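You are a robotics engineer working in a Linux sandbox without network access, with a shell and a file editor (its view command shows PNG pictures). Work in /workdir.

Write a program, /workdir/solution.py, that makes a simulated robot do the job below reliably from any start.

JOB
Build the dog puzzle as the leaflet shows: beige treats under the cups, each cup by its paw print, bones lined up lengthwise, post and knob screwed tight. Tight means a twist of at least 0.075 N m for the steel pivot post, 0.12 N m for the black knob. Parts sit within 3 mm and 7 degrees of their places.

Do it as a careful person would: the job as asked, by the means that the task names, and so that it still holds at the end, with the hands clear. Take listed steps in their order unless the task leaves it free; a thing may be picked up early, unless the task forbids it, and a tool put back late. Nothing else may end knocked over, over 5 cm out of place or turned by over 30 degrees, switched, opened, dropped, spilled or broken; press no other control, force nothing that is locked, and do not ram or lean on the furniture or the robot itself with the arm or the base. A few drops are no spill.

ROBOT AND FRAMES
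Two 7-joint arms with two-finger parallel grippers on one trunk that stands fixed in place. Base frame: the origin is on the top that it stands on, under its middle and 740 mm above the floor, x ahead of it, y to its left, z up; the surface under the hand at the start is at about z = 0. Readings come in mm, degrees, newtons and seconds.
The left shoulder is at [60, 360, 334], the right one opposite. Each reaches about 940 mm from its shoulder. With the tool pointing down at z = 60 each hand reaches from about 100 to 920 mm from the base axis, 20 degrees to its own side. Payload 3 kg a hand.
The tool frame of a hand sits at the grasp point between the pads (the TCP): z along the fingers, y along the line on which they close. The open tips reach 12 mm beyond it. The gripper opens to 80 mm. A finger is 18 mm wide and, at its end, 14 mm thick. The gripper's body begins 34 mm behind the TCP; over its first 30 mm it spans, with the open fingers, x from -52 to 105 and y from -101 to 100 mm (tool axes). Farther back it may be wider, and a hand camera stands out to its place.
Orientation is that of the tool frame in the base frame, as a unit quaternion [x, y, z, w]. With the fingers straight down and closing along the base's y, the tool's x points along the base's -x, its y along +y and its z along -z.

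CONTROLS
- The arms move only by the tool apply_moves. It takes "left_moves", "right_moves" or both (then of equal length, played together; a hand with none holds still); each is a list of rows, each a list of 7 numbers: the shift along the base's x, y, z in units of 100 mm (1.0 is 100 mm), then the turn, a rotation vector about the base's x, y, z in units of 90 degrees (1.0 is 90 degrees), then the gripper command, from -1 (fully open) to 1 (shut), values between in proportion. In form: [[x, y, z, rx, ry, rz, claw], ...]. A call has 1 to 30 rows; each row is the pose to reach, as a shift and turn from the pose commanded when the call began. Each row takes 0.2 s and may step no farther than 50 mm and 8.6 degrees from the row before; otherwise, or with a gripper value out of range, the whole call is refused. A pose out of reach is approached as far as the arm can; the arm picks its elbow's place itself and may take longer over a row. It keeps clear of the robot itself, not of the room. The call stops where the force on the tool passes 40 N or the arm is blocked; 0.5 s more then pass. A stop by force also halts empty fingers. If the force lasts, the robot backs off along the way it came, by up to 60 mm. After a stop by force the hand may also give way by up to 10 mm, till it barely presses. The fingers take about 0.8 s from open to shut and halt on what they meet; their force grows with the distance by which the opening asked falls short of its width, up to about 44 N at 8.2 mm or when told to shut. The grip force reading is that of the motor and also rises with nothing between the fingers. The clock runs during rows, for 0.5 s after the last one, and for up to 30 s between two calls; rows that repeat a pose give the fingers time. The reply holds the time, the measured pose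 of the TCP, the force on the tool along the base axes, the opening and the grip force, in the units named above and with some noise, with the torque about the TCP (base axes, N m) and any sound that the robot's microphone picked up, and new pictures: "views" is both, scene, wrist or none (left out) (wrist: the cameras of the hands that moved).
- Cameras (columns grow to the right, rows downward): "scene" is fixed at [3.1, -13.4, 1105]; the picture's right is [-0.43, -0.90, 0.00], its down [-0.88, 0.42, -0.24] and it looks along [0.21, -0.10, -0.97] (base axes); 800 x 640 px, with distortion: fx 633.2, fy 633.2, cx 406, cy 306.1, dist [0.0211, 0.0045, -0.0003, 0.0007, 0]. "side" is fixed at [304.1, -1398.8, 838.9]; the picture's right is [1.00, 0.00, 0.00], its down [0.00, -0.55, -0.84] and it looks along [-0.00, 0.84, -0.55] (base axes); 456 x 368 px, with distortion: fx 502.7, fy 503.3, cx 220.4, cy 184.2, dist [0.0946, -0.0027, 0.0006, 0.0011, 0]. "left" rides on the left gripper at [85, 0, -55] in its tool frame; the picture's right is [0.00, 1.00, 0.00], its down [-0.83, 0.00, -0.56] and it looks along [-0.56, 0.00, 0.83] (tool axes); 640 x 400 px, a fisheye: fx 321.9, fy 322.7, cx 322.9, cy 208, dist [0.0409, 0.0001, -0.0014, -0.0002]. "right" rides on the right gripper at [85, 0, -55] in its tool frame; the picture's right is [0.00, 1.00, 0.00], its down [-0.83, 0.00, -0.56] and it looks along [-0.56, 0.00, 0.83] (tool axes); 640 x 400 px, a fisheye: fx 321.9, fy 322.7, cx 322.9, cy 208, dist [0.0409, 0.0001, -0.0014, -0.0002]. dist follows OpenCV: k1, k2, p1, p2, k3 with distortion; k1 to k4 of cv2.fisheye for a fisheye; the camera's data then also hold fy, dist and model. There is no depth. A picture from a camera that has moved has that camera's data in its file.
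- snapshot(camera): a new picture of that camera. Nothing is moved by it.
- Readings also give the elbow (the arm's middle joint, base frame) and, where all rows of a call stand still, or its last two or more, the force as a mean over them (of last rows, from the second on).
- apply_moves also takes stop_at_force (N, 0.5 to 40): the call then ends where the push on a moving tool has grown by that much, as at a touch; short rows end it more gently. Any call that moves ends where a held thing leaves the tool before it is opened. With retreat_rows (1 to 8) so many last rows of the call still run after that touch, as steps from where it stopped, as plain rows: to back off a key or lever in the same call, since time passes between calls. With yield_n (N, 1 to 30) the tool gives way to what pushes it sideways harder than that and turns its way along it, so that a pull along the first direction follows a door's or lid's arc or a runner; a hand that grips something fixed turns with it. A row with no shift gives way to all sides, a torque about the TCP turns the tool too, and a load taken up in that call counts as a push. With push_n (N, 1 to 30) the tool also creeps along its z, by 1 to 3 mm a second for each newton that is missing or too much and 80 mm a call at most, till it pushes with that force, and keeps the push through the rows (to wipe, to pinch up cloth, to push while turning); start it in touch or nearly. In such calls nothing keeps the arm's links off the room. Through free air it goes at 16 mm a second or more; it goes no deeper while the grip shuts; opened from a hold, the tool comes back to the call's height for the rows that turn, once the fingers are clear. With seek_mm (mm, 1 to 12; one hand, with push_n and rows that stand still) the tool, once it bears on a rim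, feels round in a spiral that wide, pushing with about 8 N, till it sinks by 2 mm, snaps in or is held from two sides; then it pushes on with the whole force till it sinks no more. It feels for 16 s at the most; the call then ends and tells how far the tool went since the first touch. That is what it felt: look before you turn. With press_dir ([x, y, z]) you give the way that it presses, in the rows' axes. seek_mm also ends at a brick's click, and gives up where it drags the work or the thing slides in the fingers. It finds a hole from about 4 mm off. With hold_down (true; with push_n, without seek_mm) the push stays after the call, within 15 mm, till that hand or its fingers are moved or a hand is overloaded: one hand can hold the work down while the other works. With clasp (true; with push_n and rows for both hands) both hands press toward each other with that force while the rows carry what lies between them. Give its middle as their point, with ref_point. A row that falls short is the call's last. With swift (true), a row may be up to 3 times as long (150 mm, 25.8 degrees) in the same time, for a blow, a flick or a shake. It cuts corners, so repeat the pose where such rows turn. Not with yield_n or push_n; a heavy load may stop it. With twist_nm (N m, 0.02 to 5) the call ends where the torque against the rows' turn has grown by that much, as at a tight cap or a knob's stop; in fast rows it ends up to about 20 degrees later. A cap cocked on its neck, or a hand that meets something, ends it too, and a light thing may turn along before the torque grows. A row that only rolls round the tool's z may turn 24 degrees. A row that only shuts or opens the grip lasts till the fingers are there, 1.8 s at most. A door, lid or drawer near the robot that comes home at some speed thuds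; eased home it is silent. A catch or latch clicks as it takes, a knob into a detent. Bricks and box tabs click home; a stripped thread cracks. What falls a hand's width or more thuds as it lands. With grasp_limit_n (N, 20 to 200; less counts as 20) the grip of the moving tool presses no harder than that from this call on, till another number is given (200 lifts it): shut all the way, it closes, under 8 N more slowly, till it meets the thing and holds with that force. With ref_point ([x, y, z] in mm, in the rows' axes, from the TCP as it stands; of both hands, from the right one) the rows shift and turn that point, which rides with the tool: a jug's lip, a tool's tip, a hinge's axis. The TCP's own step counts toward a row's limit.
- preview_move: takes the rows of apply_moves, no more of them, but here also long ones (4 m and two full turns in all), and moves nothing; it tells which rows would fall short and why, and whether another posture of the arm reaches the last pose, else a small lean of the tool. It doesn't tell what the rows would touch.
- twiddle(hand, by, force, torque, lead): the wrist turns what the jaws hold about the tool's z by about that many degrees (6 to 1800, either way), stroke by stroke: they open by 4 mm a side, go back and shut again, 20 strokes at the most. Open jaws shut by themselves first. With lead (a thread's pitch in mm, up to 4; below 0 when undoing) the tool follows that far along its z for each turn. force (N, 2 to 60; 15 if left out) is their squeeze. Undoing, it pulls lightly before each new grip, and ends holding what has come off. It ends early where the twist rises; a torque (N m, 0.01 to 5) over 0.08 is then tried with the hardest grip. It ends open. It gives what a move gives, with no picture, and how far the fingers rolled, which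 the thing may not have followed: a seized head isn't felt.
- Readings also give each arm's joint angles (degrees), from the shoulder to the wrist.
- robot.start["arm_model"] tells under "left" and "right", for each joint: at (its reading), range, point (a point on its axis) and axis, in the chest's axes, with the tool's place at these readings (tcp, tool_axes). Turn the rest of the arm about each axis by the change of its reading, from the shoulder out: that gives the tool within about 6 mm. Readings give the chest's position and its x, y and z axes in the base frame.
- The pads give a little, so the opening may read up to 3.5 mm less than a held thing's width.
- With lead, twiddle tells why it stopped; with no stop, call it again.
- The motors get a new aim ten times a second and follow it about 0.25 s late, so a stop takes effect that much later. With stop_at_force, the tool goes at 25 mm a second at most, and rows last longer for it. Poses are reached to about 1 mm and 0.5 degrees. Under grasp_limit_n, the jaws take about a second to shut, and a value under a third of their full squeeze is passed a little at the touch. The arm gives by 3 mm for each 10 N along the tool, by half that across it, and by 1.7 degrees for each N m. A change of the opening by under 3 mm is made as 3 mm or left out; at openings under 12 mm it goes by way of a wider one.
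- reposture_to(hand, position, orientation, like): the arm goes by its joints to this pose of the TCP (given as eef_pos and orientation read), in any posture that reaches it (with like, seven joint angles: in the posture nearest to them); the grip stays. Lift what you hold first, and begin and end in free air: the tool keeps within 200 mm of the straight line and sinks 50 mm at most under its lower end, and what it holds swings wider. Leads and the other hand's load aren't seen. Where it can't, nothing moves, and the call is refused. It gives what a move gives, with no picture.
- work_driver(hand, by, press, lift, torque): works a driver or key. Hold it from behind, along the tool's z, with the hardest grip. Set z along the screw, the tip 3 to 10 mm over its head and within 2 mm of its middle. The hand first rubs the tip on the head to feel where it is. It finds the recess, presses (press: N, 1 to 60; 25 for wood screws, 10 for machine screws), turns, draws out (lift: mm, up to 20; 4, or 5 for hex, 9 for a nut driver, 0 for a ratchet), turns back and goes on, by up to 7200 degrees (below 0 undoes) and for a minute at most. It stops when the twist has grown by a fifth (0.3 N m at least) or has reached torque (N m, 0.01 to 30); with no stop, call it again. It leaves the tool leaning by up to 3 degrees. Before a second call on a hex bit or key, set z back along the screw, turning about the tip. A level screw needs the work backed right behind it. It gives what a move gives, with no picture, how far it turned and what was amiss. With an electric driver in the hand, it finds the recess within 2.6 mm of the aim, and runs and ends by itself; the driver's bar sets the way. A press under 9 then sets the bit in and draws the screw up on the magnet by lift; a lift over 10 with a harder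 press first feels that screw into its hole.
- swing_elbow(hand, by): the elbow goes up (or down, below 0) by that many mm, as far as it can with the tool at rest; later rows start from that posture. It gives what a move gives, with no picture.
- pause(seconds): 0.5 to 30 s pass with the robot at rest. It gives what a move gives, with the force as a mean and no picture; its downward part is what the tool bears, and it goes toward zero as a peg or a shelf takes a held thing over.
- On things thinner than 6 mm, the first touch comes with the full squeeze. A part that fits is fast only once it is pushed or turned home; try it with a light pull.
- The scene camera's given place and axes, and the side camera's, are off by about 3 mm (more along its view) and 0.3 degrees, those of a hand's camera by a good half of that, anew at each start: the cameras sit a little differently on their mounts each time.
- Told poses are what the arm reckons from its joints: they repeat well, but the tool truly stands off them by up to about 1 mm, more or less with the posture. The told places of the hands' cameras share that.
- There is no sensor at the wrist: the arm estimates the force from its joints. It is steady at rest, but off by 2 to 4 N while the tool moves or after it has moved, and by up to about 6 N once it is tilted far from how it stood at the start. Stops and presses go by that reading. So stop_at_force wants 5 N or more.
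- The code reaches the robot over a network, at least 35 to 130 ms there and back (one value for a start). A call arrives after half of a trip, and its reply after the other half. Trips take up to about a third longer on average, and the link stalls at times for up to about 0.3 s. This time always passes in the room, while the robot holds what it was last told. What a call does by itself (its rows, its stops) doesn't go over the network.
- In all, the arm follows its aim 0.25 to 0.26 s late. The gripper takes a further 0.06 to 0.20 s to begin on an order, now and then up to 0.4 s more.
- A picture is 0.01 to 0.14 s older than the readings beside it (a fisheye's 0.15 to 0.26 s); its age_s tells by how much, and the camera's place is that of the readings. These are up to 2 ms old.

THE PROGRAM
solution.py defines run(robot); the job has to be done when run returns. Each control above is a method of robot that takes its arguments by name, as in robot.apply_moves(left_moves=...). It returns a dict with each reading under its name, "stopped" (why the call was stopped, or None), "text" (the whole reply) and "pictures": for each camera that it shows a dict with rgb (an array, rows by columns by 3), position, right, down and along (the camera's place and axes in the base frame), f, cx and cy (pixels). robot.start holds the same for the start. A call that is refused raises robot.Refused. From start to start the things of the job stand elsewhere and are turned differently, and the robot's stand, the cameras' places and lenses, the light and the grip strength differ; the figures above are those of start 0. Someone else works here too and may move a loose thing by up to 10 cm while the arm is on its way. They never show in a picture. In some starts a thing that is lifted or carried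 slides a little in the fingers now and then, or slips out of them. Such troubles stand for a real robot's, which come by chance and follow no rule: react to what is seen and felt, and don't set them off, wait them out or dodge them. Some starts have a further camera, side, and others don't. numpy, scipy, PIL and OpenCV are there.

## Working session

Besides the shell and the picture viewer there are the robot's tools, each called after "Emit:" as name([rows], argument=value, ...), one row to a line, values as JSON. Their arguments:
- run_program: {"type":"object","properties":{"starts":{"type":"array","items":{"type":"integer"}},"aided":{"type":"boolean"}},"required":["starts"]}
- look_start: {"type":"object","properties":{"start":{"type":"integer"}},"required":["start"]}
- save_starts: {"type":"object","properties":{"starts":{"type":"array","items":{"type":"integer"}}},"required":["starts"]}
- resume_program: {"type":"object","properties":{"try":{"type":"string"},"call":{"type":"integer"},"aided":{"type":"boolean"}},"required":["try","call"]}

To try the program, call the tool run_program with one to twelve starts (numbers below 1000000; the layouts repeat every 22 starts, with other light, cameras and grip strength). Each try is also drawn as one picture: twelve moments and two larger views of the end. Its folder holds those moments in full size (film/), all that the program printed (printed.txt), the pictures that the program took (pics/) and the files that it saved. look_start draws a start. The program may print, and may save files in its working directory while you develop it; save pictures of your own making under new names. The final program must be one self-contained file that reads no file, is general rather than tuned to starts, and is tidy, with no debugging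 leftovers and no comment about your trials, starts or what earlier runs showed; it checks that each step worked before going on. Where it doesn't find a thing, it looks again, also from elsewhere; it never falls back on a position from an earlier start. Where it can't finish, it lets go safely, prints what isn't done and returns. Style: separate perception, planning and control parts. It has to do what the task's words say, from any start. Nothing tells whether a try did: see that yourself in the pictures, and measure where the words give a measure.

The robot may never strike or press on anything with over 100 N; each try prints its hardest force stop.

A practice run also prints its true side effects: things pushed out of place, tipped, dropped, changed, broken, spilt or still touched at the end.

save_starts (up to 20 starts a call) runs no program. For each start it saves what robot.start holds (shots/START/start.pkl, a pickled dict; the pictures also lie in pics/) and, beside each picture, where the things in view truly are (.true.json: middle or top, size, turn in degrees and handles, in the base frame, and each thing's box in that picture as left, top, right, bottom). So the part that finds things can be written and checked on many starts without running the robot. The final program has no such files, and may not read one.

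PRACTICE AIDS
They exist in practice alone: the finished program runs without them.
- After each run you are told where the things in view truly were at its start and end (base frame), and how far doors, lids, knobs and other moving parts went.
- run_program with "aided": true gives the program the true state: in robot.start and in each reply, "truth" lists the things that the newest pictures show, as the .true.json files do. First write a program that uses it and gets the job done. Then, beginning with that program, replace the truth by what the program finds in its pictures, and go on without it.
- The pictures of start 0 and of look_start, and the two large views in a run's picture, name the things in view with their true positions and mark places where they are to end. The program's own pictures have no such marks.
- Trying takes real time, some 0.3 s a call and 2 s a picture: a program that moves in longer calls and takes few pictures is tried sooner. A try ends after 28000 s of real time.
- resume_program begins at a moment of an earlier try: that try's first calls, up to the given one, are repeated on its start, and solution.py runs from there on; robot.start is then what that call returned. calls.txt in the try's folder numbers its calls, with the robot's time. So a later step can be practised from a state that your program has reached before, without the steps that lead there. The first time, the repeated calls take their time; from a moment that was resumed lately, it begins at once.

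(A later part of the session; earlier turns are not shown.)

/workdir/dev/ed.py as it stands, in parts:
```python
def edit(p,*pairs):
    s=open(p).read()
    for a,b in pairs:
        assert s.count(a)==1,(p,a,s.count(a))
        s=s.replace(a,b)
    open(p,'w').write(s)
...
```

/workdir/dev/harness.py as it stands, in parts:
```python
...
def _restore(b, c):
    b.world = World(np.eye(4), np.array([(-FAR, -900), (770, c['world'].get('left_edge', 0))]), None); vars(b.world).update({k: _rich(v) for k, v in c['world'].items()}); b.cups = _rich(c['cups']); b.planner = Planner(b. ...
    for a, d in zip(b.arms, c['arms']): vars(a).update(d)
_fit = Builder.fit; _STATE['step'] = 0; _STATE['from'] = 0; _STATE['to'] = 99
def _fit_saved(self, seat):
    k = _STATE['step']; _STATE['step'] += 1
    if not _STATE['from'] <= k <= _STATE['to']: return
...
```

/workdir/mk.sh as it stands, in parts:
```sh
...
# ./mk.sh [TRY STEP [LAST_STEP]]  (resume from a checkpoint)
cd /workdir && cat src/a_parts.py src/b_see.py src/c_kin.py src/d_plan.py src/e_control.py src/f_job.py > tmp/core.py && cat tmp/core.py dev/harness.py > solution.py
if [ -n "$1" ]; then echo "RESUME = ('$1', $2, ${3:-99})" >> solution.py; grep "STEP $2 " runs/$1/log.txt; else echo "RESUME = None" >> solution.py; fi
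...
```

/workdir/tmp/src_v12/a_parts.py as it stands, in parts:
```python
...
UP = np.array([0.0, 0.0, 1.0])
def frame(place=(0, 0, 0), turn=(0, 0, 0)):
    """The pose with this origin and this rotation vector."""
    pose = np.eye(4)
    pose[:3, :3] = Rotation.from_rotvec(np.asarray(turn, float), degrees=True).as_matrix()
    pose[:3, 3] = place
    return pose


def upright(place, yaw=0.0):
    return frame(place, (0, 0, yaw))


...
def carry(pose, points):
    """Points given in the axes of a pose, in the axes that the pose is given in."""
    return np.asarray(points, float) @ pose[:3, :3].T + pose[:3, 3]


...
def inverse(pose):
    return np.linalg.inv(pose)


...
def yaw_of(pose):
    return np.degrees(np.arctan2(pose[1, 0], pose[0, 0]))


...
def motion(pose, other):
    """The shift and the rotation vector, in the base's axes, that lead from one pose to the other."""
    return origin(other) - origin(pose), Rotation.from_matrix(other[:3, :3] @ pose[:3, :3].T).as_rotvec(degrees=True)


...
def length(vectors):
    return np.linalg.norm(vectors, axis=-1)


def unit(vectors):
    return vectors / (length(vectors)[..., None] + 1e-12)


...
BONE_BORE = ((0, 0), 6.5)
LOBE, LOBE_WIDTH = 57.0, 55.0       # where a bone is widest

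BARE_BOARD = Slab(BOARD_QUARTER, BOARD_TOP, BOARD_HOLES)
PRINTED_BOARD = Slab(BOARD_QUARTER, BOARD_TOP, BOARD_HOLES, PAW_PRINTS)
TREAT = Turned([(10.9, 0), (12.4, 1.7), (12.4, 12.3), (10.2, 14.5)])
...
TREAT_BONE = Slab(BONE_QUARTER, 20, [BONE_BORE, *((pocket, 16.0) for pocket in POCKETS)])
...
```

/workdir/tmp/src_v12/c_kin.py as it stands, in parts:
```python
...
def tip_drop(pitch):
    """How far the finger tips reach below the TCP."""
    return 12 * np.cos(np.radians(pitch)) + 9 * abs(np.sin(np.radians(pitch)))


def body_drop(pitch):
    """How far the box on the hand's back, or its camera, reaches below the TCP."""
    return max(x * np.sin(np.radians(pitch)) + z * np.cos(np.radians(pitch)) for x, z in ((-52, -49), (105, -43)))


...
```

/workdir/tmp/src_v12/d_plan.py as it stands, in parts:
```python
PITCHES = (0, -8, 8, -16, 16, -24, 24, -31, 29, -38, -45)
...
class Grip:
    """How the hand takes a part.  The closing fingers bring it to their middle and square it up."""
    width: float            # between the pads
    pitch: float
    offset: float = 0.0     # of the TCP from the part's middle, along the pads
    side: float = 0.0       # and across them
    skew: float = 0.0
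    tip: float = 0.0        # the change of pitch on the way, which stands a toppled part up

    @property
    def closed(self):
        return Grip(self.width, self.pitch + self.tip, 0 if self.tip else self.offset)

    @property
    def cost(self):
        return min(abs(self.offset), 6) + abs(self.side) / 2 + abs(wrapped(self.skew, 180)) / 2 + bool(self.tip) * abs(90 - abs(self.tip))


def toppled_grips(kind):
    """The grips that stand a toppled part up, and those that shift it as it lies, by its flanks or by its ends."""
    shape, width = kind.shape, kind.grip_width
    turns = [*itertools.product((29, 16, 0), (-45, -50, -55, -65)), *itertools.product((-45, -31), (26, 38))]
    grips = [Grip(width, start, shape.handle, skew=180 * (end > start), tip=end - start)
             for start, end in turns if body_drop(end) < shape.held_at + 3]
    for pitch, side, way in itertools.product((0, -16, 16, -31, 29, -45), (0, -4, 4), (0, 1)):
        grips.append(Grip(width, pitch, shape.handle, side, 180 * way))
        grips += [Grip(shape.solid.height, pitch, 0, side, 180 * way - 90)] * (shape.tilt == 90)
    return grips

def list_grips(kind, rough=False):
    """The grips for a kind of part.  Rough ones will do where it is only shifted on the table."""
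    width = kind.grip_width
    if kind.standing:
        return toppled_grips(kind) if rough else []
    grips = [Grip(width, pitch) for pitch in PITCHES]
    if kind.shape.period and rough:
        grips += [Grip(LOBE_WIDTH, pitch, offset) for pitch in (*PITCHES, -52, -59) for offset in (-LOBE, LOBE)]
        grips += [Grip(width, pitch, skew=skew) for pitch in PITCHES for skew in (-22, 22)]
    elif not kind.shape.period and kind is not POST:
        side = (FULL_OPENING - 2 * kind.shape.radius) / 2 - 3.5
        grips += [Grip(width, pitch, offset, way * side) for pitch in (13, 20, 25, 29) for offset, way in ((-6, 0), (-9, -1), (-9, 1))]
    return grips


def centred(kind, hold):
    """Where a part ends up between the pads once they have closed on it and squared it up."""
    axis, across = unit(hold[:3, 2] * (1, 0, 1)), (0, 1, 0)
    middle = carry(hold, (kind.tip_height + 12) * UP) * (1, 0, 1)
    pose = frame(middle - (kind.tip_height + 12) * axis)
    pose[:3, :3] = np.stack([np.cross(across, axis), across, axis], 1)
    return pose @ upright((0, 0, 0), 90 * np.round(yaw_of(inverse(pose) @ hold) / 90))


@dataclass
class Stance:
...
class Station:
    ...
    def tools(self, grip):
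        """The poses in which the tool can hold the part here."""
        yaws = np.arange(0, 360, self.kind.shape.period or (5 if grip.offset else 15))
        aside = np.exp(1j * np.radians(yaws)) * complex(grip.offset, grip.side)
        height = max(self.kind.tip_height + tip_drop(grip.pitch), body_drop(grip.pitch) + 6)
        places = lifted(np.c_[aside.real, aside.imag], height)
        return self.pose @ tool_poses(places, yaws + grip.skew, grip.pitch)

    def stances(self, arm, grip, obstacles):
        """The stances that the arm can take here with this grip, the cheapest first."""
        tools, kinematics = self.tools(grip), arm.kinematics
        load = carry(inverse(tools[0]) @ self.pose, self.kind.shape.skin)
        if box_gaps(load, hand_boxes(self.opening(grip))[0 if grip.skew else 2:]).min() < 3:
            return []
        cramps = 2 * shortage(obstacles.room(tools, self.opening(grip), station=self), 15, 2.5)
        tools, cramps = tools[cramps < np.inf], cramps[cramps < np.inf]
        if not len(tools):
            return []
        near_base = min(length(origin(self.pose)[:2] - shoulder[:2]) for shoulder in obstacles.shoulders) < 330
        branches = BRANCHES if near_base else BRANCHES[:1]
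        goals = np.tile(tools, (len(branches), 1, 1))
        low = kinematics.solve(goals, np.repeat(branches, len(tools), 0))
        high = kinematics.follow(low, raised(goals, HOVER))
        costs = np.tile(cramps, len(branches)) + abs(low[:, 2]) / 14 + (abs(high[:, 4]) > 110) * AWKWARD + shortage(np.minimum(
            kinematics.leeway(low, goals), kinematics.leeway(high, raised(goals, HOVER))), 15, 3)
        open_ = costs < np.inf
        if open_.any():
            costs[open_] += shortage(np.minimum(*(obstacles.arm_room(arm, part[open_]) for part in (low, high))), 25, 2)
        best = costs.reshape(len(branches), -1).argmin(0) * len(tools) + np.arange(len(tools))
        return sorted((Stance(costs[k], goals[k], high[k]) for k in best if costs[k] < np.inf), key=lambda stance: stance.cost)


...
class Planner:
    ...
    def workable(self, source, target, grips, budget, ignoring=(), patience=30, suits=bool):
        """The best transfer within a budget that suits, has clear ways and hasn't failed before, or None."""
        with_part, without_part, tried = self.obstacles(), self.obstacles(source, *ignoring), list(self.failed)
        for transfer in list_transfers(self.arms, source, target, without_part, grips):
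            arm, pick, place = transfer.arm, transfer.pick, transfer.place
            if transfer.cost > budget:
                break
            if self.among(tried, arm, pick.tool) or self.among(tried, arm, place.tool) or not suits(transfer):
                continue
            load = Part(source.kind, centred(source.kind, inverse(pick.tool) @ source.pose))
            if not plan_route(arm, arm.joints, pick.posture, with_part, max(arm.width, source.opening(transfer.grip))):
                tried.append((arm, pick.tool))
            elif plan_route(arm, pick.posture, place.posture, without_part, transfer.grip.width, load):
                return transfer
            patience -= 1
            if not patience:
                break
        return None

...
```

```bash
cd /workdir && sed -n 1,290p src/f_job.py
```

```text
# =============================================================================
# The job
# =============================================================================

POST_SHAFT = Turned([(6, 28.3), *POST.shape.profile[3:]])       # what shows of it above its block
TREAT_TOP = Turned(TREAT.profile[-2:])                          # what shows of it in its seat
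LOWEST_OVER_POST = POST_TOP - 44        # for the finger tips, before the palm comes near the post
SURVEY_PLACES = np.array([[(400, 230, 420), (400, -230, 420)], [(530, 310, 400), (530, -300, 400)]], float)
ATTEMPTS = 6


@dataclass
class Seat:
    """A place in the puzzle.  Its heights are those of the part's foot over the table."""
    kind: Kind
    base: Kind          # the board, or the bone with the pocket
    spot: tuple         # in the base's axes
    entry: float        # where the part could first touch something
    release: float      # where it is let go
    rest: float         # where it comes to lie
    torque: float = 0.0

    def pose(self, z, base_pose):
        top = self.base.shape.height
        return upright(carry(base_pose, (*self.spot, top)) + (z - base_pose[2, 3] - top) * UP, yaw_of(base_pose))


def leaflet_steps(cups):
    """The seats in the leaflet's order."""
    def over_post(kind, rest):
        return Seat(kind, BOARD, (0, 0), POST_TOP, max(rest, LOWEST_OVER_POST - kind.tip_height), rest)

    def pockets(bone, top):
        return [Seat(BROWN, bone, pocket, top, top + 2.3 - BROWN.tip_height, top - 16) for pocket in POCKETS]

    return [*(Seat(BEIGE, BOARD, well, BOARD_TOP, BOARD_TOP + 1.5 - BEIGE.tip_height, 14.5) for well in WELLS),
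            *(Seat(cup, BOARD, well, BOARD_TOP, 23, 23) for well, cup in zip(WELLS, cups)),
            Seat(POST, BOARD, (0, 0), BOARD_TOP, 21.8, 18.1, torque=0.14),
            over_post(SPACER, 30.5),
            over_post(ORANGE, 45), *pockets(ORANGE, 65),
            over_post(TEAL, 66), *pockets(TEAL, 86),
            over_post(WHITE, 87.5),
            over_post(COLLAR, 102),
            Seat(KNOB, BOARD, (0, 0), POST_TOP, 125.5, 118.2, torque=0.2)]


@dataclass
class Load:
    """A part in a hand, with its pose in the tool's axes and the place where it can be put aside."""
    kind: Kind
    arm: Arm
    grip: Grip
    hold: np.ndarray
    aside: Station

    @property
    def part(self):
        return Part(self.kind, self.hold)

    def tool_for(self, pose):
        """The tool's pose that brings the part to this pose, with the hand headed as it is now."""
        turn = heading(self.arm.aim) - heading(pose @ inverse(self.hold))
        return pose @ upright((0, 0, 0), 180 * np.round(turn / 180) if self.kind.shape.period else turn) @ inverse(self.hold)


class Builder:
    """Finds the parts and fits them, one after the other."""

    def __init__(self, robot):
        self.body = Body(robot)
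        self.arms = self.body.arms
        self.world = self.planner = self.cups = self.load = self.setback = None
        self.searches = 0

    # --- Looking over the table ----------------------------------------------

    def look_from(self, places, pitch=-34):
        """Both hands' views from these places high over the table, where the cameras point straight down."""
        stopped = self.body.play({arm: arm.way([tool_pose(place, 0, pitch)]) for arm, place in zip(self.arms, places)}, True)
        if stopped:
            raise Setback(f"the arms were stopped: {stopped}")
        return [arm.last_view() for arm in self.arms]

    def survey(self, attempt):
        """Find the board, its paw prints and the loose parts."""
        self.body.play({arm: arm.way([shifted(arm.aim, (-20, 0, max(0, 420 - arm.aim[2, 3])))]) for arm in self.arms})
        aside = lifted(circle(40 * bool(attempt), ATTEMPTS), 0)[attempt]
        views = [view for places in SURVEY_PLACES for view in self.look_from(places + aside)]
        boards = [part for view in views for part in sight(view, BOARD)]
        if not boards:
            raise Setback("the board isn't in sight")
        board = max(boards, key=lambda part: part.score).pose
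        self.world = World(board, *find_surroundings(views, board))
        self.planner = Planner(self.world, self.arms)
        for arm in self.arms:
            arm.swing([arm.parked_posture], PARKED[arm.side])
        close_views = []
        for k, arm in enumerate(self.arms):
            close_views += self.calibrate_camera(arm)
            for view in views[k::2]:
                view.remount(arm.mount)
        self.cups = read_paws(close_views, self.world.board.pose)
        for view in views:
            self.world.observe(view)

    def calibrate_camera(self, arm):
        """Look at the board with the wrist at three turns; that tells how the camera truly sits."""
        shoulder = arm.kinematics.shoulder[:2]
        outward = origin(self.world.board.pose)[:2] - shoulder
        place = shoulder + unit(outward) * np.clip(length(outward), 350, 700)
        bearing = np.degrees(np.arctan2(outward[1], outward[0])) + (45 if arm.side == "right" else -45)
        views = []
        for turn in (-110, 0, 110):
            self.travel(arm, tool_pose((*place, 230), bearing + turn))
            views.append(arm.look())
        fit = calibrate(views, self.world.board.pose)
        note("calib", arm.side, views[0].mount, fit.support, origin(fit.pose), yaw_of(fit.pose))
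        if fit.support < 0.6:
            raise Setback("the board isn't where it seemed to be")
        arm.mount = views[0].mount
        self.world.move(self.world.board, fit.pose)
        return views

    def past_load(self, view):
        return view.without([carry(self.load.arm.pose, self.load.part.skin)] if self.load else [])

    def look_at(self, spot, height):
        """A view of a spot on the table in a list, which is empty if no arm can get over it."""
        for arm, stance in self.planner.lookouts(spot, height):
            self.travel(arm, stance.tool, stance.posture)
            return [self.past_load(arm.look())]
        return []

    def locate(self, view, base):
        """Measure the board, or a bone on it, in a close view."""
        others = [part.skin for part in self.world.parts() if part is not base and part.skin[:, 2].max() > base.skin[:, 2].max()]
        view, shape = view.without(others), PRINTED_BOARD if base.kind is BOARD else base.kind.shape
        fit = measure_base(view, shape, base.pose)
        note("base", base.kind.name, origin(fit.pose) - origin(base.pose), yaw_of(fit.pose) - yaw_of(base.pose), fit.support, fit.shown)
        if fit.support < 0.5:
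            raise Displaced(f"the {base.kind.name} isn't where it was")
        self.world.move(base, fit.pose)
        return fit.pose

    def find_board(self):
        """Look for the board from high above, with an empty hand."""
        if self.load:
            self.put_aside()
        board = self.world.board
        for view in self.look_at(origin(board.pose)[:2], 320):
            for seen in sight(view, BOARD)[:1]:
                turn = 180 * np.round((yaw_of(board.pose) - yaw_of(seen.pose)) / 180)
                self.world.move(board, seen.pose @ upright((0, 0, 0), turn))
                self.locate(view, board)
            self.world.observe(view, around(board.pose, 350))

    def search(self, enough=lambda: False):
        """Look over the table, from where the hand is outward, and each time from slightly different places."""
        hand = origin(min((arm.pose for arm in self.arms), key=lambda pose: pose[2, 3]))[:2]
        self.searches += 1
        spots = lattice((170, 400, 600), self.world.board.pose[1, 3] + np.arange(-500, 501, 250)) + circle(50, 3)[self.searches % 3]
        for spot in [hand, *sorted(spots, key=lambda spot: length(spot - hand))]:
            for view in self.look_at(spot, 240):
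                self.world.observe(view, around(frame((*spot, 0)), 300))
            note("search", spot, bool(enough()))
            if enough():
                return

    def find(self, kind):
        """The loose parts of a kind.  If none is known, the table is searched."""
        if not self.world.best(kind):
            self.world.miss(kind)
            self.search(lambda: self.world.best(kind))
        if not self.world.best(kind):
            raise Setback(f"no {kind.name} is in sight")
        return self.world.best(kind)

    # --- Getting about -------------------------------------------------------

    def travel(self, arm, goal, posture=None, ignoring=()):
        """Bring a hand to a pose, with the other arm parked.  Where the robot declines a way, a wider one is tried."""
        for other in self.arms:
            if other is not arm and not other.parked and goal is not PARKED[arm.side]:
                self.park(other)
        posture = arm.kinematics.solve(goal[None])[0] if posture is None else posture
        load = self.load.part if self.load and self.load.arm is arm else None
        for detour in (0, 50, 110, 200):
            route = plan_route(arm, arm.joints, posture, self.planner.obstacles(*ignoring), arm.width, load, detour)
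            if route is None:
                break
            with contextlib.suppress(Declined):
                return arm.swing(route, goal)
        raise Setback(f"the {arm.side} arm has no clear way")

    def hover(self, arm, stance):
        """Bring a hand over its stance.  A stance that it can't get to isn't planned again."""
        try:
            self.travel(arm, raised(stance.tool, HOVER), stance.posture)
        except Setback as setback:
            self.planner.failed += [(arm, stance.tool)] * (not isinstance(setback, Dropped))
            raise

    def descend(self, arm, goal, via, look=False):
        """Bring a hovering hand down to a pose, where nothing should be in the way."""
        if arm.feel(via, goal, step=5, force=9, look=look):
            self.planner.failed.append((arm, goal))
            raise Setback(f"the {arm.side} hand was held up on its way down")

    def park(self, arm):
        self.travel(arm, PARKED[arm.side], arm.parked_posture)

    # --- Taking a part -------------------------------------------------------

    def approach(self, target):
        """Bring a hand over the next part to take, till a close look finds it where it was expected."""
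        for _ in range(10):
            errand = self.planner.errand(self.find(target.kind), target)
            expected, arm, pick = errand.part, errand.transfer.arm, errand.transfer.pick
            note("plan", expected.kind.name, origin(expected.pose), arm.side, errand.transfer.cost, heading(pick.tool), errand.transfer.grip, pick.posture, heading(errand.transfer.place.tool), "direct" if errand.station is target else origin(errand.station.pose))
            self.hover(arm, pick)
            arm.opening = Station(expected.kind, expected.pose).opening(errand.transfer.grip)
            view = arm.look()
            part = self.world.look_for(view, expected)
            if part is None or part.kind is not expected.kind:
                continue
            grasp = self.regrasp(pick.tool, expected.pose, part)
            note("seen", origin(part.pose), part.score, apart(part.pose, expected.pose), part is expected)
            shift, turn = map(length, motion(grasp, pick.tool))
            if shift > 10 or turn > 25 or self.planner.obstacles(part).room([grasp], arm.opening, station=part)[0] < 2:
                continue
            if arm.can_reach(grasp):
                errand.part, pick.tool = part, grasp
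                return errand, view
            self.planner.failed.append((arm, grasp))
        raise Setback(f"the {target.kind.name} doesn't stay put")

    @staticmethod
    def regrasp(grasp, old_pose, part):
        """The same grasp on the part where it is now."""
        turn = wrapped(yaw_of(part.pose) - yaw_of(old_pose), part.kind.shape.period) if part.kind.shape.period else 0
        return upright(origin(part.pose), turn) @ shifted(grasp, -origin(old_pose))

    def take(self, errand, view):
        """Grip the part under the hand and lift it."""
        part, arm, grip, grasp = errand.part, errand.transfer.arm, errand.transfer.grip, errand.transfer.pick.tool
        kind, shape = part.kind, POST_SHAFT if part.kind is POST else part.kind.shape
        self.descend(arm, grasp, raised(grasp, kind.shape.height - kind.tip_height + 20), look=True)
        close = arm.last_view().without([other.skin for other in self.world.parts() if apart(other.pose, part.pose) > 15])
        pose = align([view, close], shape, part.pose, (3, 3, 0.7, 0, 0, 3 if shape.period else 0)).pose
        last = check_fit([close], shape, pose)
        note("bottom", origin(pose), last.support, last.shown, carry(inverse(arm.pose), origin(pose)))
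        if last.support < (0.2 if kind.standing else 0.35) and last.shown > 0.3:
            self.planner.failed.append((arm, grasp))
            raise Setback(f"the {kind.name} isn't between the fingers")
        hold = centred(kind, inverse(arm.pose) @ pose)
        arm.set_fingers(0, kind.grip_force)
        note("grip", arm.width, arm.reading("finger_force"))
        if abs(arm.width - grip.width + 1.5) > 3.5:
            raise Setback(f"the fingers missed the {kind.name}")
        self.world.take(part)
        out = self.planner.way_out(part)
        aside = errand.station if errand.staging else Station(kind, shifted(part.pose, out), 5.0)
        self.load = Load(kind, arm, grip.closed, hold, aside)
        if out.any():
            arm.feel(raised(arm.aim, 2), shifted(arm.aim, out + 2 * UP), step=4, force=12)
        arm.go(raised(arm.aim, 30), step=10)
        view = arm.go(raised(arm.aim, HOVER - 30), step=25, look=bool(shape.period))
        if view:
            self.check_load(view)

    def check_load(self, view):
        """See whether the load is still between the fingers, and how it is held now."""
        load = self.load
        arm, kind = load.arm, load.kind
        if arm.width < 0.7 * load.grip.width - 5:
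            raise Dropped(f"the {kind.name} is no longer between the fingers")
        fit = measure_held(view, kind, arm.pose, load.hold)
        change = inverse(arm.pose @ load.hold) @ fit.pose
        note("held", origin(change), motion(np.eye(4), change)[1], fit.support, fit.shown, arm.width)
        if fit.support > 0.4:
            load.hold = inverse(arm.pose) @ fit.pose

    # --- Setting a part down -------------------------------------------------

    def bring(self, station, stance=None):
        """Carry the load over a station and see how it is held now.  Returns the view from there."""
        arm, grip = self.load.arm, self.load.grip
        self.hover(arm, stance or self.planner.stance([arm], station, grip, self.load.part)[1])
        view = arm.look()
        self.check_load(view)
```

```bash
cd /workdir && sed -n 291,530p src/f_job.py
```

```text
        return self.past_load(view)

    def reach_for(self, pose):
        """The tool's pose that brings the load to this pose, if the hand can get there from where it hovers."""
        arm, kind, tool = self.load.arm, self.load.kind, self.load.tool_for(pose)
        if length(motion(arm.aim, tool)[1]) > 8 + 10 * bool(kind.shape.period):
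            raise Setback(f"the {kind.name} hangs askew")
        if not arm.can_reach(tool):
            self.planner.failed.append((arm, tool))
            raise Setback(f"the place for the {kind.name} is out of reach from here")
        return tool

    def lower(self, bottom, depth, by_touch):
        """Lower the hand to a pose.  Over the last part of that way, the depth, its load may be caught; it then feels for the way in."""
        arm, leeway = self.load.arm, np.clip(depth / 2, 3.5, 8)
        self.descend(arm, raised(bottom, depth + 9), raised(bottom, depth + 22))
        for _ in range(4):
            touched = arm.feel(raised(arm.aim, bottom[2, 3] - arm.pose[2, 3] - 3 * by_touch))
            left = arm.pose[2, 3] - bottom[2, 3]
            note("lower", touched, left, origin(arm.pose) - origin(bottom), arm.reading("wrist_force"))
            if left < leeway or not depth:
                return
            if arm.seek(4, 8):
                leeway = 11
            note("seek", origin(arm.pose) - origin(bottom))
        raise Setback(f"the {self.load.kind.name} doesn't go in")

    def let_go(self, arm):
        """Open the fingers, lift the hand clear and look."""
        self.load = None
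        arm.set_fingers(arm.width + 11)
        arm.go(raised(arm.aim, 30), step=12)
        return arm.go(raised(arm.aim, HOVER - 30), step=25, look=True)

    def put_aside(self):
        """Stand the load on the table, or the post in its block."""
        load = self.load
        arm, pose = load.arm, load.aside.pose
        self.bring(load.aside)
        if load.kind is POST:
            self.lower(load.tool_for(pose), BLOCK.shape.height - POST_IN_BLOCK, True)
        else:
            skin = carry(arm.aim, load.part.skin)
            self.lower(shifted(arm.aim, origin(pose) - skin.min(0) - np.ptp(skin, axis=0) * (0.5, 0.5, 0)), 0, True)
        part = Part(load.aside.kind, pose)
        self.world.put_back(part)
        self.world.look_for(self.let_go(arm), part)

    def rake(self, errand):
        """Put the cup in the hand over a treat, and slide both out into the open."""
        arm, expected = self.load.arm, errand.quarry
        self.world.forget(expected)
        try:
            view = self.bring(errand.station, errand.transfer.place)
        finally:
            self.world.put_back(expected)
        treat = self.world.look_for(view, expected)
        if treat in (None, expected) or apart(treat.pose, expected.pose) > 6:
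            return
        path = [shifted(pose, origin(treat.pose) - origin(expected.pose)) for pose in errand.path]
        first, above, *tools = np.array(path) @ inverse(path[0]) @ self.reach_for(path[0])
        note("rake", origin(treat.pose), treat.score, origin(first), origin(tools[-1]), tilt_of(path[0]))
        if not all(arm.can_reach(tool) for tool in tools):
            self.planner.failed.append((arm, first))
            raise Setback(f"the cup can't get over the {treat.kind.name} from here")
        self.descend(arm, above, first)
        arm.feel(tools[0])
        if arm.pose[2, 3] - tools[0][2, 3] > 5:
            raise Setback(f"the cup doesn't go over the {treat.kind.name}")
        arm.feel(*tools[1:], step=4, force=12)
        end = origin(arm.pose @ self.load.hold)
        treat.pose = upright((end - 8 * unit(end - origin(path[-2]))) * (1, 1, 0))
        self.world.look_for(self.past_load(arm.go(raised(arm.aim, HOVER), step=15, look=True)), treat)

    def screw(self, arm, seat):
        """Screw the part that stands started in its thread down tight, with an upright hand.  Returns that hand's arm."""
        kind, board = seat.kind, self.world.board
        station, grip = Station(kind, seat.pose(seat.release, board.pose)), Grip(kind.grip_width, 0)
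        held_high = arm.aim[2, 3] - station.tools(grip)[0, 2, 3] > 9
        if not self.load or held_high or abs(pitch_of(arm.aim)) > 4 or screwing_cost(arm.joints) > 12:
            if self.load:
                self.let_go(arm)
            arm, stance = self.planner.stance(self.arms, station, grip, extra=lambda stance: screwing_cost(stance.posture))
            self.hover(arm, stance)
            arm.opening = station.opening(grip)
            self.locate(arm.look(), board)
            tool = tool_pose((*origin(board.pose)[:2], stance.tool[2, 3]), heading(stance.tool))
            self.descend(arm, tool, raised(tool, kind.shape.height - kind.tip_height + 20))
        else:
            self.load = None
            arm.set_fingers(kind.grip_width + 8)
            arm.go(tool_pose((*origin(board.pose)[:2], arm.aim[2, 3]), heading(arm.aim)), step=5)
        to_go = 360 * (seat.release - seat.rest) / THREAD_PITCH
        for _ in range(10):
            tight, turned = arm.twiddle(720, seat.torque)
            note("twiddle", tight, turned, self.body.readings["stopped"], origin(arm.pose), heading(arm.pose), arm.joints)
            to_go -= turned
            if tight and (to_go < 90 or turned < 30):       # an early stop counts only if it stays put
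                return arm
        raise Setback(f"the {kind.name} doesn't come tight")

    def seated(self, seat, part, view):
        """Whether a view shows a part in its seat."""
        base, shape = self.world.built(seat.base), {TREAT: TREAT_TOP, POST.shape: POST_SHAFT}.get(seat.kind.shape, seat.kind.shape)
        pose = seat.pose(seat.rest, self.locate(view, base))
        fit = align([view], shape, pose, (2, 2, 2, 0, 0, 4 if shape.period else 0))
        note("rest", seat.kind.name, origin(fit.pose) - origin(pose), yaw_of(fit.pose) - yaw_of(pose), fit.support, fit.shown)
        if fit.support < 0.3 or apart(fit.pose, pose) > 5:
            return False
        self.world.move(part, fit.pose)
        return True

    # --- The leaflet's steps -------------------------------------------------

    def target(self, seat):
        return Station(seat.kind, seat.pose(seat.release, self.world.built(seat.base).pose), 4.0)

    def fetch(self, seat):
        """Get a part for a seat into a hand that can bring it there."""
        for _ in range(6):
            if self.load:
                self.put_aside()
            errand, view = self.approach(self.target(seat))
            self.take(errand, view)
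            if errand.quarry:
                self.rake(errand)
            elif not errand.staging:
                return
        raise Setback(f"the {seat.kind.name} can't be brought to its place")

    def put_in(self, seat, regrip):
        """Bring a part into its seat.  Returns the arm, which still holds it."""
        kind = seat.kind
        if regrip or not self.load or self.load.kind is not kind:
            self.fetch(seat)
        base_pose = self.locate(self.bring(self.target(seat)), self.world.built(seat.base))
        bottom = self.reach_for(seat.pose(seat.release, base_pose))
        by_touch = seat.release <= seat.rest or seat.torque > 0
        if not by_touch:        # the finger tips must stop short of what is under them, however deep the part hangs
            bottom[2, 3] = seat.release + kind.tip_height + tip_drop(pitch_of(bottom))
        self.lower(bottom, seat.entry - seat.release, by_touch)
        return self.load.arm

    def recover(self, setback):
        """After a setback, lift the working hand clear and see how things lie now."""
        for arm in self.arms:
            if self.world and not arm.parked:
                if not self.load:
                    arm.set_fingers(min(max(arm.width + 10, arm.opening), FULL_OPENING))
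                rises = np.linspace(np.clip(200 - arm.aim[2, 3], 0, 120), 0, 7)
                rise = next((rise for rise in rises if arm.leeway_at(raised(arm.aim, rise)) > 2), 0)
                self.body.play({arm: arm.way([raised(arm.aim, rise)], 20)})
                self.world.observe(self.past_load(arm.look()), around(arm.pose, 250))
        if isinstance(setback, Displaced):
            self.find_board()
        if isinstance(setback, Unreachable):
            self.planner.failed.clear()
            self.world.doubt(self.world.loose)
            self.search()

    @contextlib.contextmanager
    def watching(self):
        """Report a setback, and note whether it has cost the load."""
        try:
            yield
        except Setback as setback:
            print(setback)
            self.setback = setback
            if isinstance(setback, Dropped) and self.load:
                self.world.miss(self.load.aside.kind)
                self.load = None

    def persist(self, step):
        """Do a step, which is told the number of the attempt, and try it again after a setback."""
        for attempt in range(ATTEMPTS):
            with self.watching():
                return step(attempt)
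            with self.watching():
                self.recover(self.setback)
        raise Setback("too many setbacks")

    def confirm(self, seat, part, arm):
        """Let a part go and tell whether it lies in its seat.  If a doubt is left, it is looked at from above."""
        with contextlib.suppress(Setback):
            if self.seated(seat, part, self.let_go(arm)):
                return True
        return self.persist(lambda attempt: any(
            self.seated(seat, part, view) for height in (170, 110) for view in self.look_at(origin(part.pose)[:2], seat.rest + height)))

    def fit(self, seat):
        """Do one step of the leaflet, and do it again if the part isn't in its seat afterwards."""
        for _ in range(3):
            arm = self.persist(lambda attempt: self.put_in(seat, attempt % 3 == 2))
            part = Part(seat.kind, seat.pose(seat.rest, self.world.built(seat.base).pose))
            self.world.fitted.append(part)
            if seat.torque:
                arm = self.persist(lambda attempt: self.screw(arm, seat))
            if self.confirm(seat, part, arm):
                return
            print(f"the {seat.kind.name} isn't in its seat")
            self.world.fitted.remove(part)
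            self.world.miss(seat.kind)
        raise Setback(f"the {seat.kind.name} doesn't stay in its seat")

    def withdraw(self):
        """Put down what is held, if need be on whatever is under it, and bring both hands clear."""
        with contextlib.suppress(Setback):
            self.persist(lambda attempt: self.load and self.put_aside())
        with contextlib.suppress(Setback):
            if self.load:
                arm = self.load.arm
                arm.feel(raised(arm.aim, -arm.aim[2, 3]))
                self.let_go(arm)
        for arm in sorted(self.arms, key=lambda arm: arm.parked):
            with contextlib.suppress(Setback):
                self.persist(lambda attempt: self.world and self.park(arm))

    def build(self):
        seats = leaflet_steps(CUPS)
        try:
            self.persist(self.survey)
            seats = leaflet_steps(self.cups)
            while seats:
                self.fit(seats[0])
                seats.pop(0)
        except Setback:
            print("Not done:", ", ".join(seat.kind.name for seat in seats))
        self.withdraw()


def run(robot):
    Builder(robot).build()
```

```bash
cd /workdir && cat > tmp/e1.py <<'EOF'
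import sys; sys.path.insert(0,'dev')
from ed import edit
edit('src/a_parts.py',
('''LOBE, LOBE_WIDTH = 57.0, 55.0       # where a bone is widest
''','''LOBE, LOBE_WIDTH = 57.0, 55.0       # where a bone is widest
WALL, WALL_WIDTH = 69.0, 11.0       # its end wall, as a flat finger in the pocket meets it
WALL_TIP_HEIGHT = 9.0
'''))
edit('src/d_plan.py',
('''    tip: float = 0.0        # the change of pitch on the way, which stands a toppled part up

    @property
    def closed(self):
        return Grip(self.width, self.pitch + self.tip, 0 if self.tip else self.offset)
''','''    tip: float = 0.0        # the change of pitch on the way, which stands a toppled part up
    wall: bool = False      # whether it holds only a bone's end wall, with one finger in the pocket

    @property
    def closed(self):
        return self if self.wall else Grip(self.width, self.pitch + self.tip, 0 if self.tip else self.offset)
'''),
('''bool(self.tip) * abs(90 - abs(self.tip))

''','''bool(self.tip) * abs(90 - abs(self.tip))

    def settled(self, kind, hold):
        """Where a part ends up between the pads once they have closed on it and squared it up."""
        if self.wall:
            return hold
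        axis, across = unit(hold[:3, 2] * (1, 0, 1)), (0, 1, 0)
        middle = carry(hold, (kind.tip_height + 12) * UP) * (1, 0, 1)
        pose = frame(middle - (kind.tip_height + 12) * axis)
        pose[:3, :3] = np.stack([np.cross(across, axis), across, axis], 1)
        return pose @ upright((0, 0, 0), 90 * np.round(yaw_of(inverse(pose) @ hold) / 90))

'''),
('''def centred(kind, hold):
    """Where a part ends up between the pads once they have closed on it and squared it up."""
    axis, across = unit(hold[:3, 2] * (1, 0, 1)), (0, 1, 0)
    middle = carry(hold, (kind.tip_height + 12) * UP) * (1, 0, 1)
    pose = frame(middle - (kind.tip_height + 12) * axis)
    pose[:3, :3] = np.stack([np.cross(across, axis), across, axis], 1)
    return pose @ upright((0, 0, 0), 90 * np.round(yaw_of(inverse(pose) @ hold) / 90))


''',''),
('''        grips += [Grip(width, pitch, skew=skew) for pitch in PITCHES for skew in (-22, 22)]
''','''        grips += [Grip(width, pitch, skew=skew) for pitch in PITCHES for skew in (-22, 22)]
        grips += [Grip(WALL_WIDTH, pitch, WALL, -way * pitch / 10, way * 90, wall=True)
                  for pitch in PITCHES[:-2] for way in (-1, 1) if kind.shape is TREAT_BONE]
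'''),
('''        height = max(self.kind.tip_height + tip_drop(grip.pitch), body_drop(grip.pitch) + 6)
''','''        tips = WALL_TIP_HEIGHT if grip.wall else self.kind.tip_height
        height = max(tips + tip_drop(grip.pitch), body_drop(grip.pitch) + 6)
'''),
('''[0 if grip.skew else 2:]).min() < 3''','''[0 if grip.skew and not grip.wall else 2:]).min() < 3'''),
('''centred(source.kind, inverse(pick.tool) @ source.pose)''','''transfer.grip.settled(source.kind, inverse(pick.tool) @ source.pose)'''))
edit('src/f_job.py',('centred(kind, inverse(arm.pose) @ pose)','grip.settled(kind, inverse(arm.pose) @ pose)'))
EOF
python3 tmp/e1.py; grep -n "centred" src/*.py dev/*.py; ./mk.sh 059_start1023 10 10; cat dev/t_moved.py
```

```text
#193 t445 STEP 10 orange bone
2172 tmp/core.py
"""Offline: can a part still be taken after it was moved by 5-10 cm?"""
import sys; sys.path.insert(0,'dev')
import os; os.environ['OMP_NUM_THREADS']=os.environ['OPENBLAS_NUM_THREADS']='1'
from t_plan import *
import multiprocessing as mp
cv2.setNumThreads(1)
def one(s):
    rng=np.random.default_rng(s); B=make(s); W=B.world; out=[]
    for seat in leaflet_steps((CUPS[0],CUPS[3],CUPS[1],CUPS[2])):
        k=seat.kind
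        if W.best(k) and k is not POST:
            part=W.best(k)[0]
            if k.count>1: part=max(W.best(k),key=lambda p:length(B.planner.from_bases(p.pose)))
            home=part.pose; near=length(B.planner.from_bases(home))<330
            done=0
            for tr in range(60):
                if done>=(4 if k is ORANGE else 2 if near else 1) or k.count>1: break
                a=rng.uniform(0,2*np.pi); d=rng.uniform(50,100); part.pose=shifted(home,(d*np.cos(a),d*np.sin(a),0))
                low=B.planner.obstacles(part).points; low=low[low[:,2]<k.shape.height+5]
                loc=carry(inverse(part.pose),low[length(low[:,:2]-origin(part.pose)[:2])<k.shape.radius+15])
                if len(loc) and k.shape.depth(loc).max()>-4 or overlap(part,W.board) or origin(part.pose)[0]<30: continue
                done+=1; tg=Station(k,seat.pose(seat.release,W.built(seat.base).pose),4.0); t0=time.time()
                try: e=B.planner.errand([part],tg); res='ok' if e.station is tg else 'staged'; c=e.transfer.cost
                except Setback: res='FAIL'; c=0
                out.append((s,k.name,origin(home)[:2].round(),origin(part.pose)[:2].round(),round(yaw_of(part.pose)),res,round(c),round(time.time()-t0)))
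                if res=='FAIL': print(out[-1],flush=True)
            part.pose=home; W.forget(part)
        W.post_in_block&=k is not POST
        W.fitted.append(Part(k,seat.pose(seat.rest,W.built(seat.base).pose)))
    return out
if __name__=='__main__':
    with mp.Pool(2) as P: res=sum(P.map(one,range(22),1),[])
    pickle.dump(res,open('tmp/moved.pkl','wb'))
    for k in sorted({r[1] for r in res}):
        R=[r for r in res if r[1]==k]; print(k,len(R),'fail',sum(r[5]=='FAIL' for r in R),'staged',sum(r[5]=='staged' for r in R),'awkward',sum(r[6]>100 for r in R))
```

Emit:
resume_program(try="059_start1023", call=193)

```text
start 1023: the program ran to its end; ended at 516 s after 35 calls; force stops 0; side effects: none; picture: runs/060_start1023/film.png
truly, at the start (base frame, mm): puzzle board middle [298.0, -208.0, 15.0], turned -91.0 degrees; beige dog treat middle [131.0, -45.0, 8.0], turned 70.0 degrees; red hiding cup middle [331.0, 187.0, 26.0], turned 28.0 degrees; beige dog treat middle [43.0, 71.0, 8.0], turned 13.0 degrees; blue hiding cup middle [222.0, 123.0, 26.0], turned 39.0 degrees; beige dog treat middle [169.0, 9.0, 8.0], turned -104.0 degrees; yellow hiding cup middle [438.0, -132.0, 26.0], turned -46.0 degrees; beige dog treat middle [222.0, 7.0, 8.0], turned -148.0 degrees; green hiding cup middle [519.0, 124.0, 26.0], turned -27.0 degrees; orange treat bone middle [189.0, -471.0, 11.0], turned 33.0 degrees; brown dog treat middle [432.0, -61.0, 8.0], turned -31.0 degrees; brown dog treat middle [475.0, 38.0, 8.0], turned 127.0 degrees; teal treat bone middle [314.0, -533.0, 11.0], turned -95.0 degrees; brown dog treat middle [327.0, 52.0, 8.0], turned -77.0 degrees; brown dog treat middle [366.0, 108.0, 8.0], turned -92.0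 degrees; white cover bone middle [441.0, -531.0, 8.0], turned -77.0 degrees
truly, at the end (base frame, mm): puzzle board middle [298.0, -207.0, 15.0], turned -91.0 degrees; beige dog treat middle [254.0, -329.0, 22.0], turned 24.0 degrees; red hiding cup middle [258.0, -84.0, 49.0], turned 57.0 degrees; beige dog treat middle [338.0, -331.0, 22.0], turned -3.0 degrees; blue hiding cup middle [341.0, -85.0, 49.0], turned 24.0 degrees; beige dog treat middle [341.0, -86.0, 22.0], turned -71.0 degrees; yellow hiding cup middle [255.0, -329.0, 49.0], turned -91.0 degrees; beige dog treat middle [257.0, -85.0, 22.0], turned -134.0 degrees; green hiding cup middle [338.0, -331.0, 49.0], turned -13.0 degrees; orange treat bone middle [297.0, -207.0, 56.0], turned -90.0 degrees; brown dog treat middle [432.0, -61.0, 8.0], turned -31.0 degrees; brown dog treat middle [475.0, 38.0, 8.0], turned 127.0 degrees; teal treat bone middle [314.0, -533.0, 11.0], turned -95.0 degrees; brown dog treat middle [327.0, 52.0, 8.0], turned -77.0 degrees; brown dog treat middle [366.0, 108.0, 8.0], turned -92.0 degrees; white cover bone middle [441.0, -531.0, 8.0], turned -77.0 degrees
```

```bash
cd /workdir && cut -c1-240 runs/060_start1023/log.txt; ls runs/060_start1023/pics
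```

```text
#193 t0 calib left [1.0 -0.5 1.6 -0.1 -0.0 -0.0]
#193 t0 calib right [-0.8 -1.6 1.1 -0.0 -0.1 -0.0]
#193 t0 STEP 10 orange bone
#193 t0 plan orange bone [187.8 -470.2 0.0] left 29.43 32.66 Grip(width=55.0, pitch=-31, offset=57.0, side=0.0, skew=0.0, tip=0.0, wall=False) [54.9 73.0 36.1 50.5 -4.4 55.4 100.5] -0.00 [495.0 117.6 0.0]
#195 t458 seen [188.2 -471.0 0.0] 0.80 0.95 False
#197 t463 bottom [187.8 -470.8 -0.5] 0.88 0.77 [38.7 0.4 47.3]
#198 t464 grip 51.70 33.50
#200 t467 held [0.3 0.4 -0.1] [-0.2 0.1 -0.3] 0.92 0.69 51.70
#204 t474 held [0.3 -0.1 0.5] [0.1 0.4 -0.1] 0.92 0.68 51.70
#206 t479 lower True -0.46 [0.8 -0.1 -0.5] [-2.1 -1.4 0.1]
#209 t483 plan orange bone [495.4 117.2 0.0] left 1.24 -0.09 Grip(width=34, pitch=0, offset=0.0, side=0.0, skew=0.0, tip=0.0, wall=False) [29.2 17.2 -0.0 137.6 0.0 25.2 29.1] -90.98 direct
#211 t487 seen [495.8 116.8 0.0] 0.82 0.50 False
#213 t492 bottom [495.9 117.0 -0.3] 0.87 0.70 [-0.1 0.6 17.1]
#214 t493 grip 33.80 33.40
#216 t495 held [-0.1 0.1 0.4] [-0.0 -0.3 -0.2] 0.91 0.55 33.80
#219 t500 held [0.9 0.0 0.3] [0.0 -0.3 -0.0] 0.92 0.54 33.80
#219 t500 base board [-0.3 -0.7 -0.0] 0.06 1.00 0.23
#222 t507 lower False -0.08 [-0.0 0.0 -0.1] [1.2 -0.3 0.3]
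#225 t510 base board [-0.0 0.4 0.3] -0.03 1.00 0.55
#225 t510 rest orange bone [-0.1 0.2 -0.7] 0.35 0.82 1.00
#228 t516 END real 89.53 cpu 5.75
234_left.json
234_left.png
236_left.json
236_left.png
240_left.json
240_left.png
244_left.json
244_left.png
249_left.json
249_left.png
251_left.json
251_left.png
253_left.json
253_left.png
257_left.json
257_left.png
260_left.json
260_left.png
266_left.json
266_left.png
```

```bash
cd /workdir && cat src/e_control.py && python3 - <<'EOF'
import sys; sys.path.insert(0,'dev')
from ed import edit
edit('dev/harness.py',("    for a, d in zip(b.arms, c['arms']): vars(a).update(d)\n","    for a, d in zip(b.arms, c['arms']):\n        vars(a).update(d)\n        if length(motion(a.aim, a.pose)[0]) > 20: a.aim = a.pose\n"))
EOF
./mk.sh 059_start1023 10 10
```

```text
# =============================================================================
# Control
# =============================================================================


class Setback(Exception):
    """A step didn't work; it may be tried again."""


class Declined(Setback):
    """The robot refused a call; nothing has moved."""


class Dropped(Setback):
    """The part left the fingers."""


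class Displaced(Setback):
    """The puzzle isn't where it was."""


class Unreachable(Setback):
    """No way is found to take a part."""


def slipped(stopped):
    return "left the tool" in (stopped or "")


class Body:
    """The robot as a whole: its last readings, its two arms, and the calls that move them."""

    def __init__(self, robot):
        self.robot, self.readings = robot, robot.start
        self.arms = [Arm(self, side) for side in ("left", "right")]

    def call(self, control, **arguments):
        try:
            self.readings = getattr(self.robot, control)(**arguments)
        except self.robot.Refused as refusal:
            raise Declined(f"{control} was refused: {refusal}") from refusal
        return self.readings

    def play(self, ways, look=False, **guards):
        """Run the arms through these poses, a row to each.  Returns why that was stopped, or None."""
        count = max(map(len, ways.values()))
        ways = {arm: way + way[-1:] * (count - len(way) + 2 * look) for arm, way in ways.items()}
        while True:
            size = min(arm.rows_in_reach(way) for arm, way in ways.items())
            final = size == len(next(iter(ways.values())))
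            moves = {arm.side + "_moves": arm.rows(way[:size]) for arm, way in ways.items()}
            stopped = self.call("apply_moves", **moves, **guards, views="wrist" if look and final else "none")["stopped"]
            short = [arm for arm, way in ways.items() if not arm.arrived(way[size - 1], stopped or "push_n" in guards)]
            if slipped(stopped):
                raise Dropped("the part slipped out of the fingers")
            if short and not stopped and "push_n" not in guards:
                stopped = "the arm fell short"
            if stopped or final:
                return stopped
            ways = {arm: way[size:] for arm, way in ways.items()}

    def view(self, picture, mount=NO_MOUNT_ERROR, cast=None, riding=None):
        """A picture as a view, with the robot itself ruled out."""
        view = View(picture, mount, cast)
        view.cover_balls(*stand_balls([arm.kinematics.shoulder for arm in self.arms]))
        view.cover(POLE_BRACKET)
        for arm in self.arms:
            view.cover(BASE_PLATE + arm.kinematics.shoulder * (1, 1, 0))
            (middles,), radii = arm.kinematics.balls(arm.joints)
            links = Kinematics.UPPER_ARM if arm is riding else slice(None)
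            view.cover_balls(middles[links], radii[links])
            boxes = hand_boxes(arm.width)
            slices = [np.array([(-23, y, -50), (23, y + 34, -36)]) for y in np.arange(-102, 102, 34)]
            boxes = [*boxes[:2], *(boxes[:2] * (1, -1, 1)), *(slices if arm is riding else boxes[2:])]
            for box in boxes:
                view.cover(carry(arm.pose, corners(box)))
        return view


class Arm:
    """One arm with its hand and its camera."""

    def __init__(self, body, side):
        self.body, self.side = body, side
        self.kinematics = Kinematics(body.readings, side)
        self.parked_posture = self.kinematics.solve(PARKED[side][None])[0]
        self.aim = self.pose
        self.opening = FULL_OPENING
        self.mount, self.cast = NO_MOUNT_ERROR, None

    def reading(self, name):
        return self.body.readings[f"{self.side}_{name}"]

    @property
    def pose(self):
        return frame(self.reading("eef_pos"), Rotation.from_quat(self.reading("orientation")).as_rotvec(degrees=True))

    @property
    def joints(self):
        return np.array(self.reading("joint angles"), float)

    @property
    def width(self):
        return self.reading("gripper_width")

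    @property
    def parked(self):
        return length(origin(self.aim) - origin(PARKED[self.side])) < 30

    def rows(self, way):
        claw = 1 - 2 * self.opening / FULL_OPENING
        return [np.r_[shift / 100, turn / 90, claw].tolist() for shift, turn in (motion(self.aim, pose) for pose in way)]

    def rows_in_reach(self, way):
        """How many of these poses fit into one call."""
        turns = [length(motion(self.aim, pose)[1]) for pose in way[:30]]
        return next((k for k, turn in enumerate(turns) if turn > 165), len(turns))

    def arrived(self, aim, interrupted):
        """Keep track of the commanded pose, which the rows count from, and tell whether the tool got there."""
        there = max(map(length, motion(aim, self.pose))) < 4
        self.aim = between(aim, self.pose, 0.4) if there and not interrupted else self.pose
        return there

    def way(self, poses, step=45.0):
        """The rows for a path, which rests for one row at each sharp corner."""
        way, before = [], self.aim
        for pose, after in zip(poses, [*poses[1:], poses[-1]]):
            way += stepped(before, [pose], step, 8.0)
            come, go = origin(pose) - origin(before), origin(after) - origin(pose)
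            if min(length(come), length(go)) > 3 and unit(come) @ unit(go) < 0.5:
                way.append(pose)
            before = pose
        return way

    def go(self, *poses, step=45.0, look=False):
        """Move through free air; with look, return the view from there."""
        stopped = self.body.play({self: self.way(poses, step)}, look)
        if stopped:
            raise Setback(f"the {self.side} arm was stopped: {stopped}")
        return self.last_view() if look else None

    def feel(self, *poses, step=2.5, force=6.0, look=False):
        """Move slowly and stop at a touch.  Returns whether the tool was held up."""
        return bool(self.body.play({self: self.way(poses, step)}, look, stop_at_force=force))

    def seek(self, reach, force):
        """Press down and feel round for a hole.  Returns whether one was found."""
        return bool(self.body.play({self: [self.aim] * 3}, push_n=force, seek_mm=reach, press_dir=[0, 0, -1]))

    def set_fingers(self, opening, force=None):
        self.opening = opening
        self.body.play({self: [self.aim] * 2}, **({"grasp_limit_n": force} if force else {}))

    def last_view(self):
        view = self.body.view(self.body.readings["pictures"][self.side], self.mount, self.cast, self)
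        self.cast = view.cast = view.find_cast() if self.cast is None else self.cast
        return view

    def look(self):
        self.body.play({self: [self.aim]}, look=True)
        return self.last_view()

    def leeway_at(self, pose):
        """The room left to the joints if the tool went straight to this pose."""
        return self.kinematics.leeway(self.kinematics.follow(self.joints[None], pose[None]), pose[None])[0]

    def can_reach(self, *poses):
        """Whether the robot's own preview finds the way through these poses in reach."""
        return "fall short" not in self.body.robot.preview_move(**{self.side + "_moves": self.rows(poses)})["text"]

    def swing(self, route, goal):
        """Move by the joints through these postures; the last one stands for the goal."""
        legs = [leg for start, end in zip([self.joints, *route], route) for leg in gentle_legs(self.kinematics, start, end)]
        for posture, pose in zip(legs, [*self.kinematics.chain(np.array(legs))[0][:-1], goal]):
            try:
                stopped = self.body.call("reposture_to", hand=self.side, position=origin(pose).tolist(), like=posture.tolist(),
                                         orientation=Rotation.from_matrix(pose[:3, :3]).as_quat().tolist())["stopped"]
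            except Declined:
                self.steer(posture, pose)
                continue
            if not self.arrived(pose, stopped) or stopped:
                raise (Dropped if slipped(stopped) else Setback)(f"the {self.side} arm was stopped: {stopped}")

    def steer(self, posture, goal):
        """Lead the tool by rows along the track of a move of the joints, if the elbow will then go the same way."""
        track = [*self.kinematics.chain(np.linspace(self.joints, posture, 7)[1:-1])[0], goal]
        joints = self.joints[None]
        for tool in track:
            joints = self.kinematics.follow(joints, tool[None])
        note("steer", posture - self.joints, joints[0] - posture)
        if abs(joints - posture).max() > 12 or not self.can_reach(*track):
            raise Declined(f"the {self.side} arm can't take that posture")
        self.go(*track, step=25)
        note("steered", self.joints - posture)

    def twiddle(self, by, torque):
        """Screw what is between the fingers downward.  Returns whether it came tight, and how far the fingers turned."""
        reply = self.body.call("twiddle", hand=self.side, by=by, force=20, torque=torque, lead=THREAD_PITCH)
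        self.aim, self.opening = self.pose, self.width
        return "rose to the torque" in (reply["stopped"] or "") + reply["text"], reply["fingers rolled"]


#193 t445 STEP 10 orange bone
2172 tmp/core.py
```

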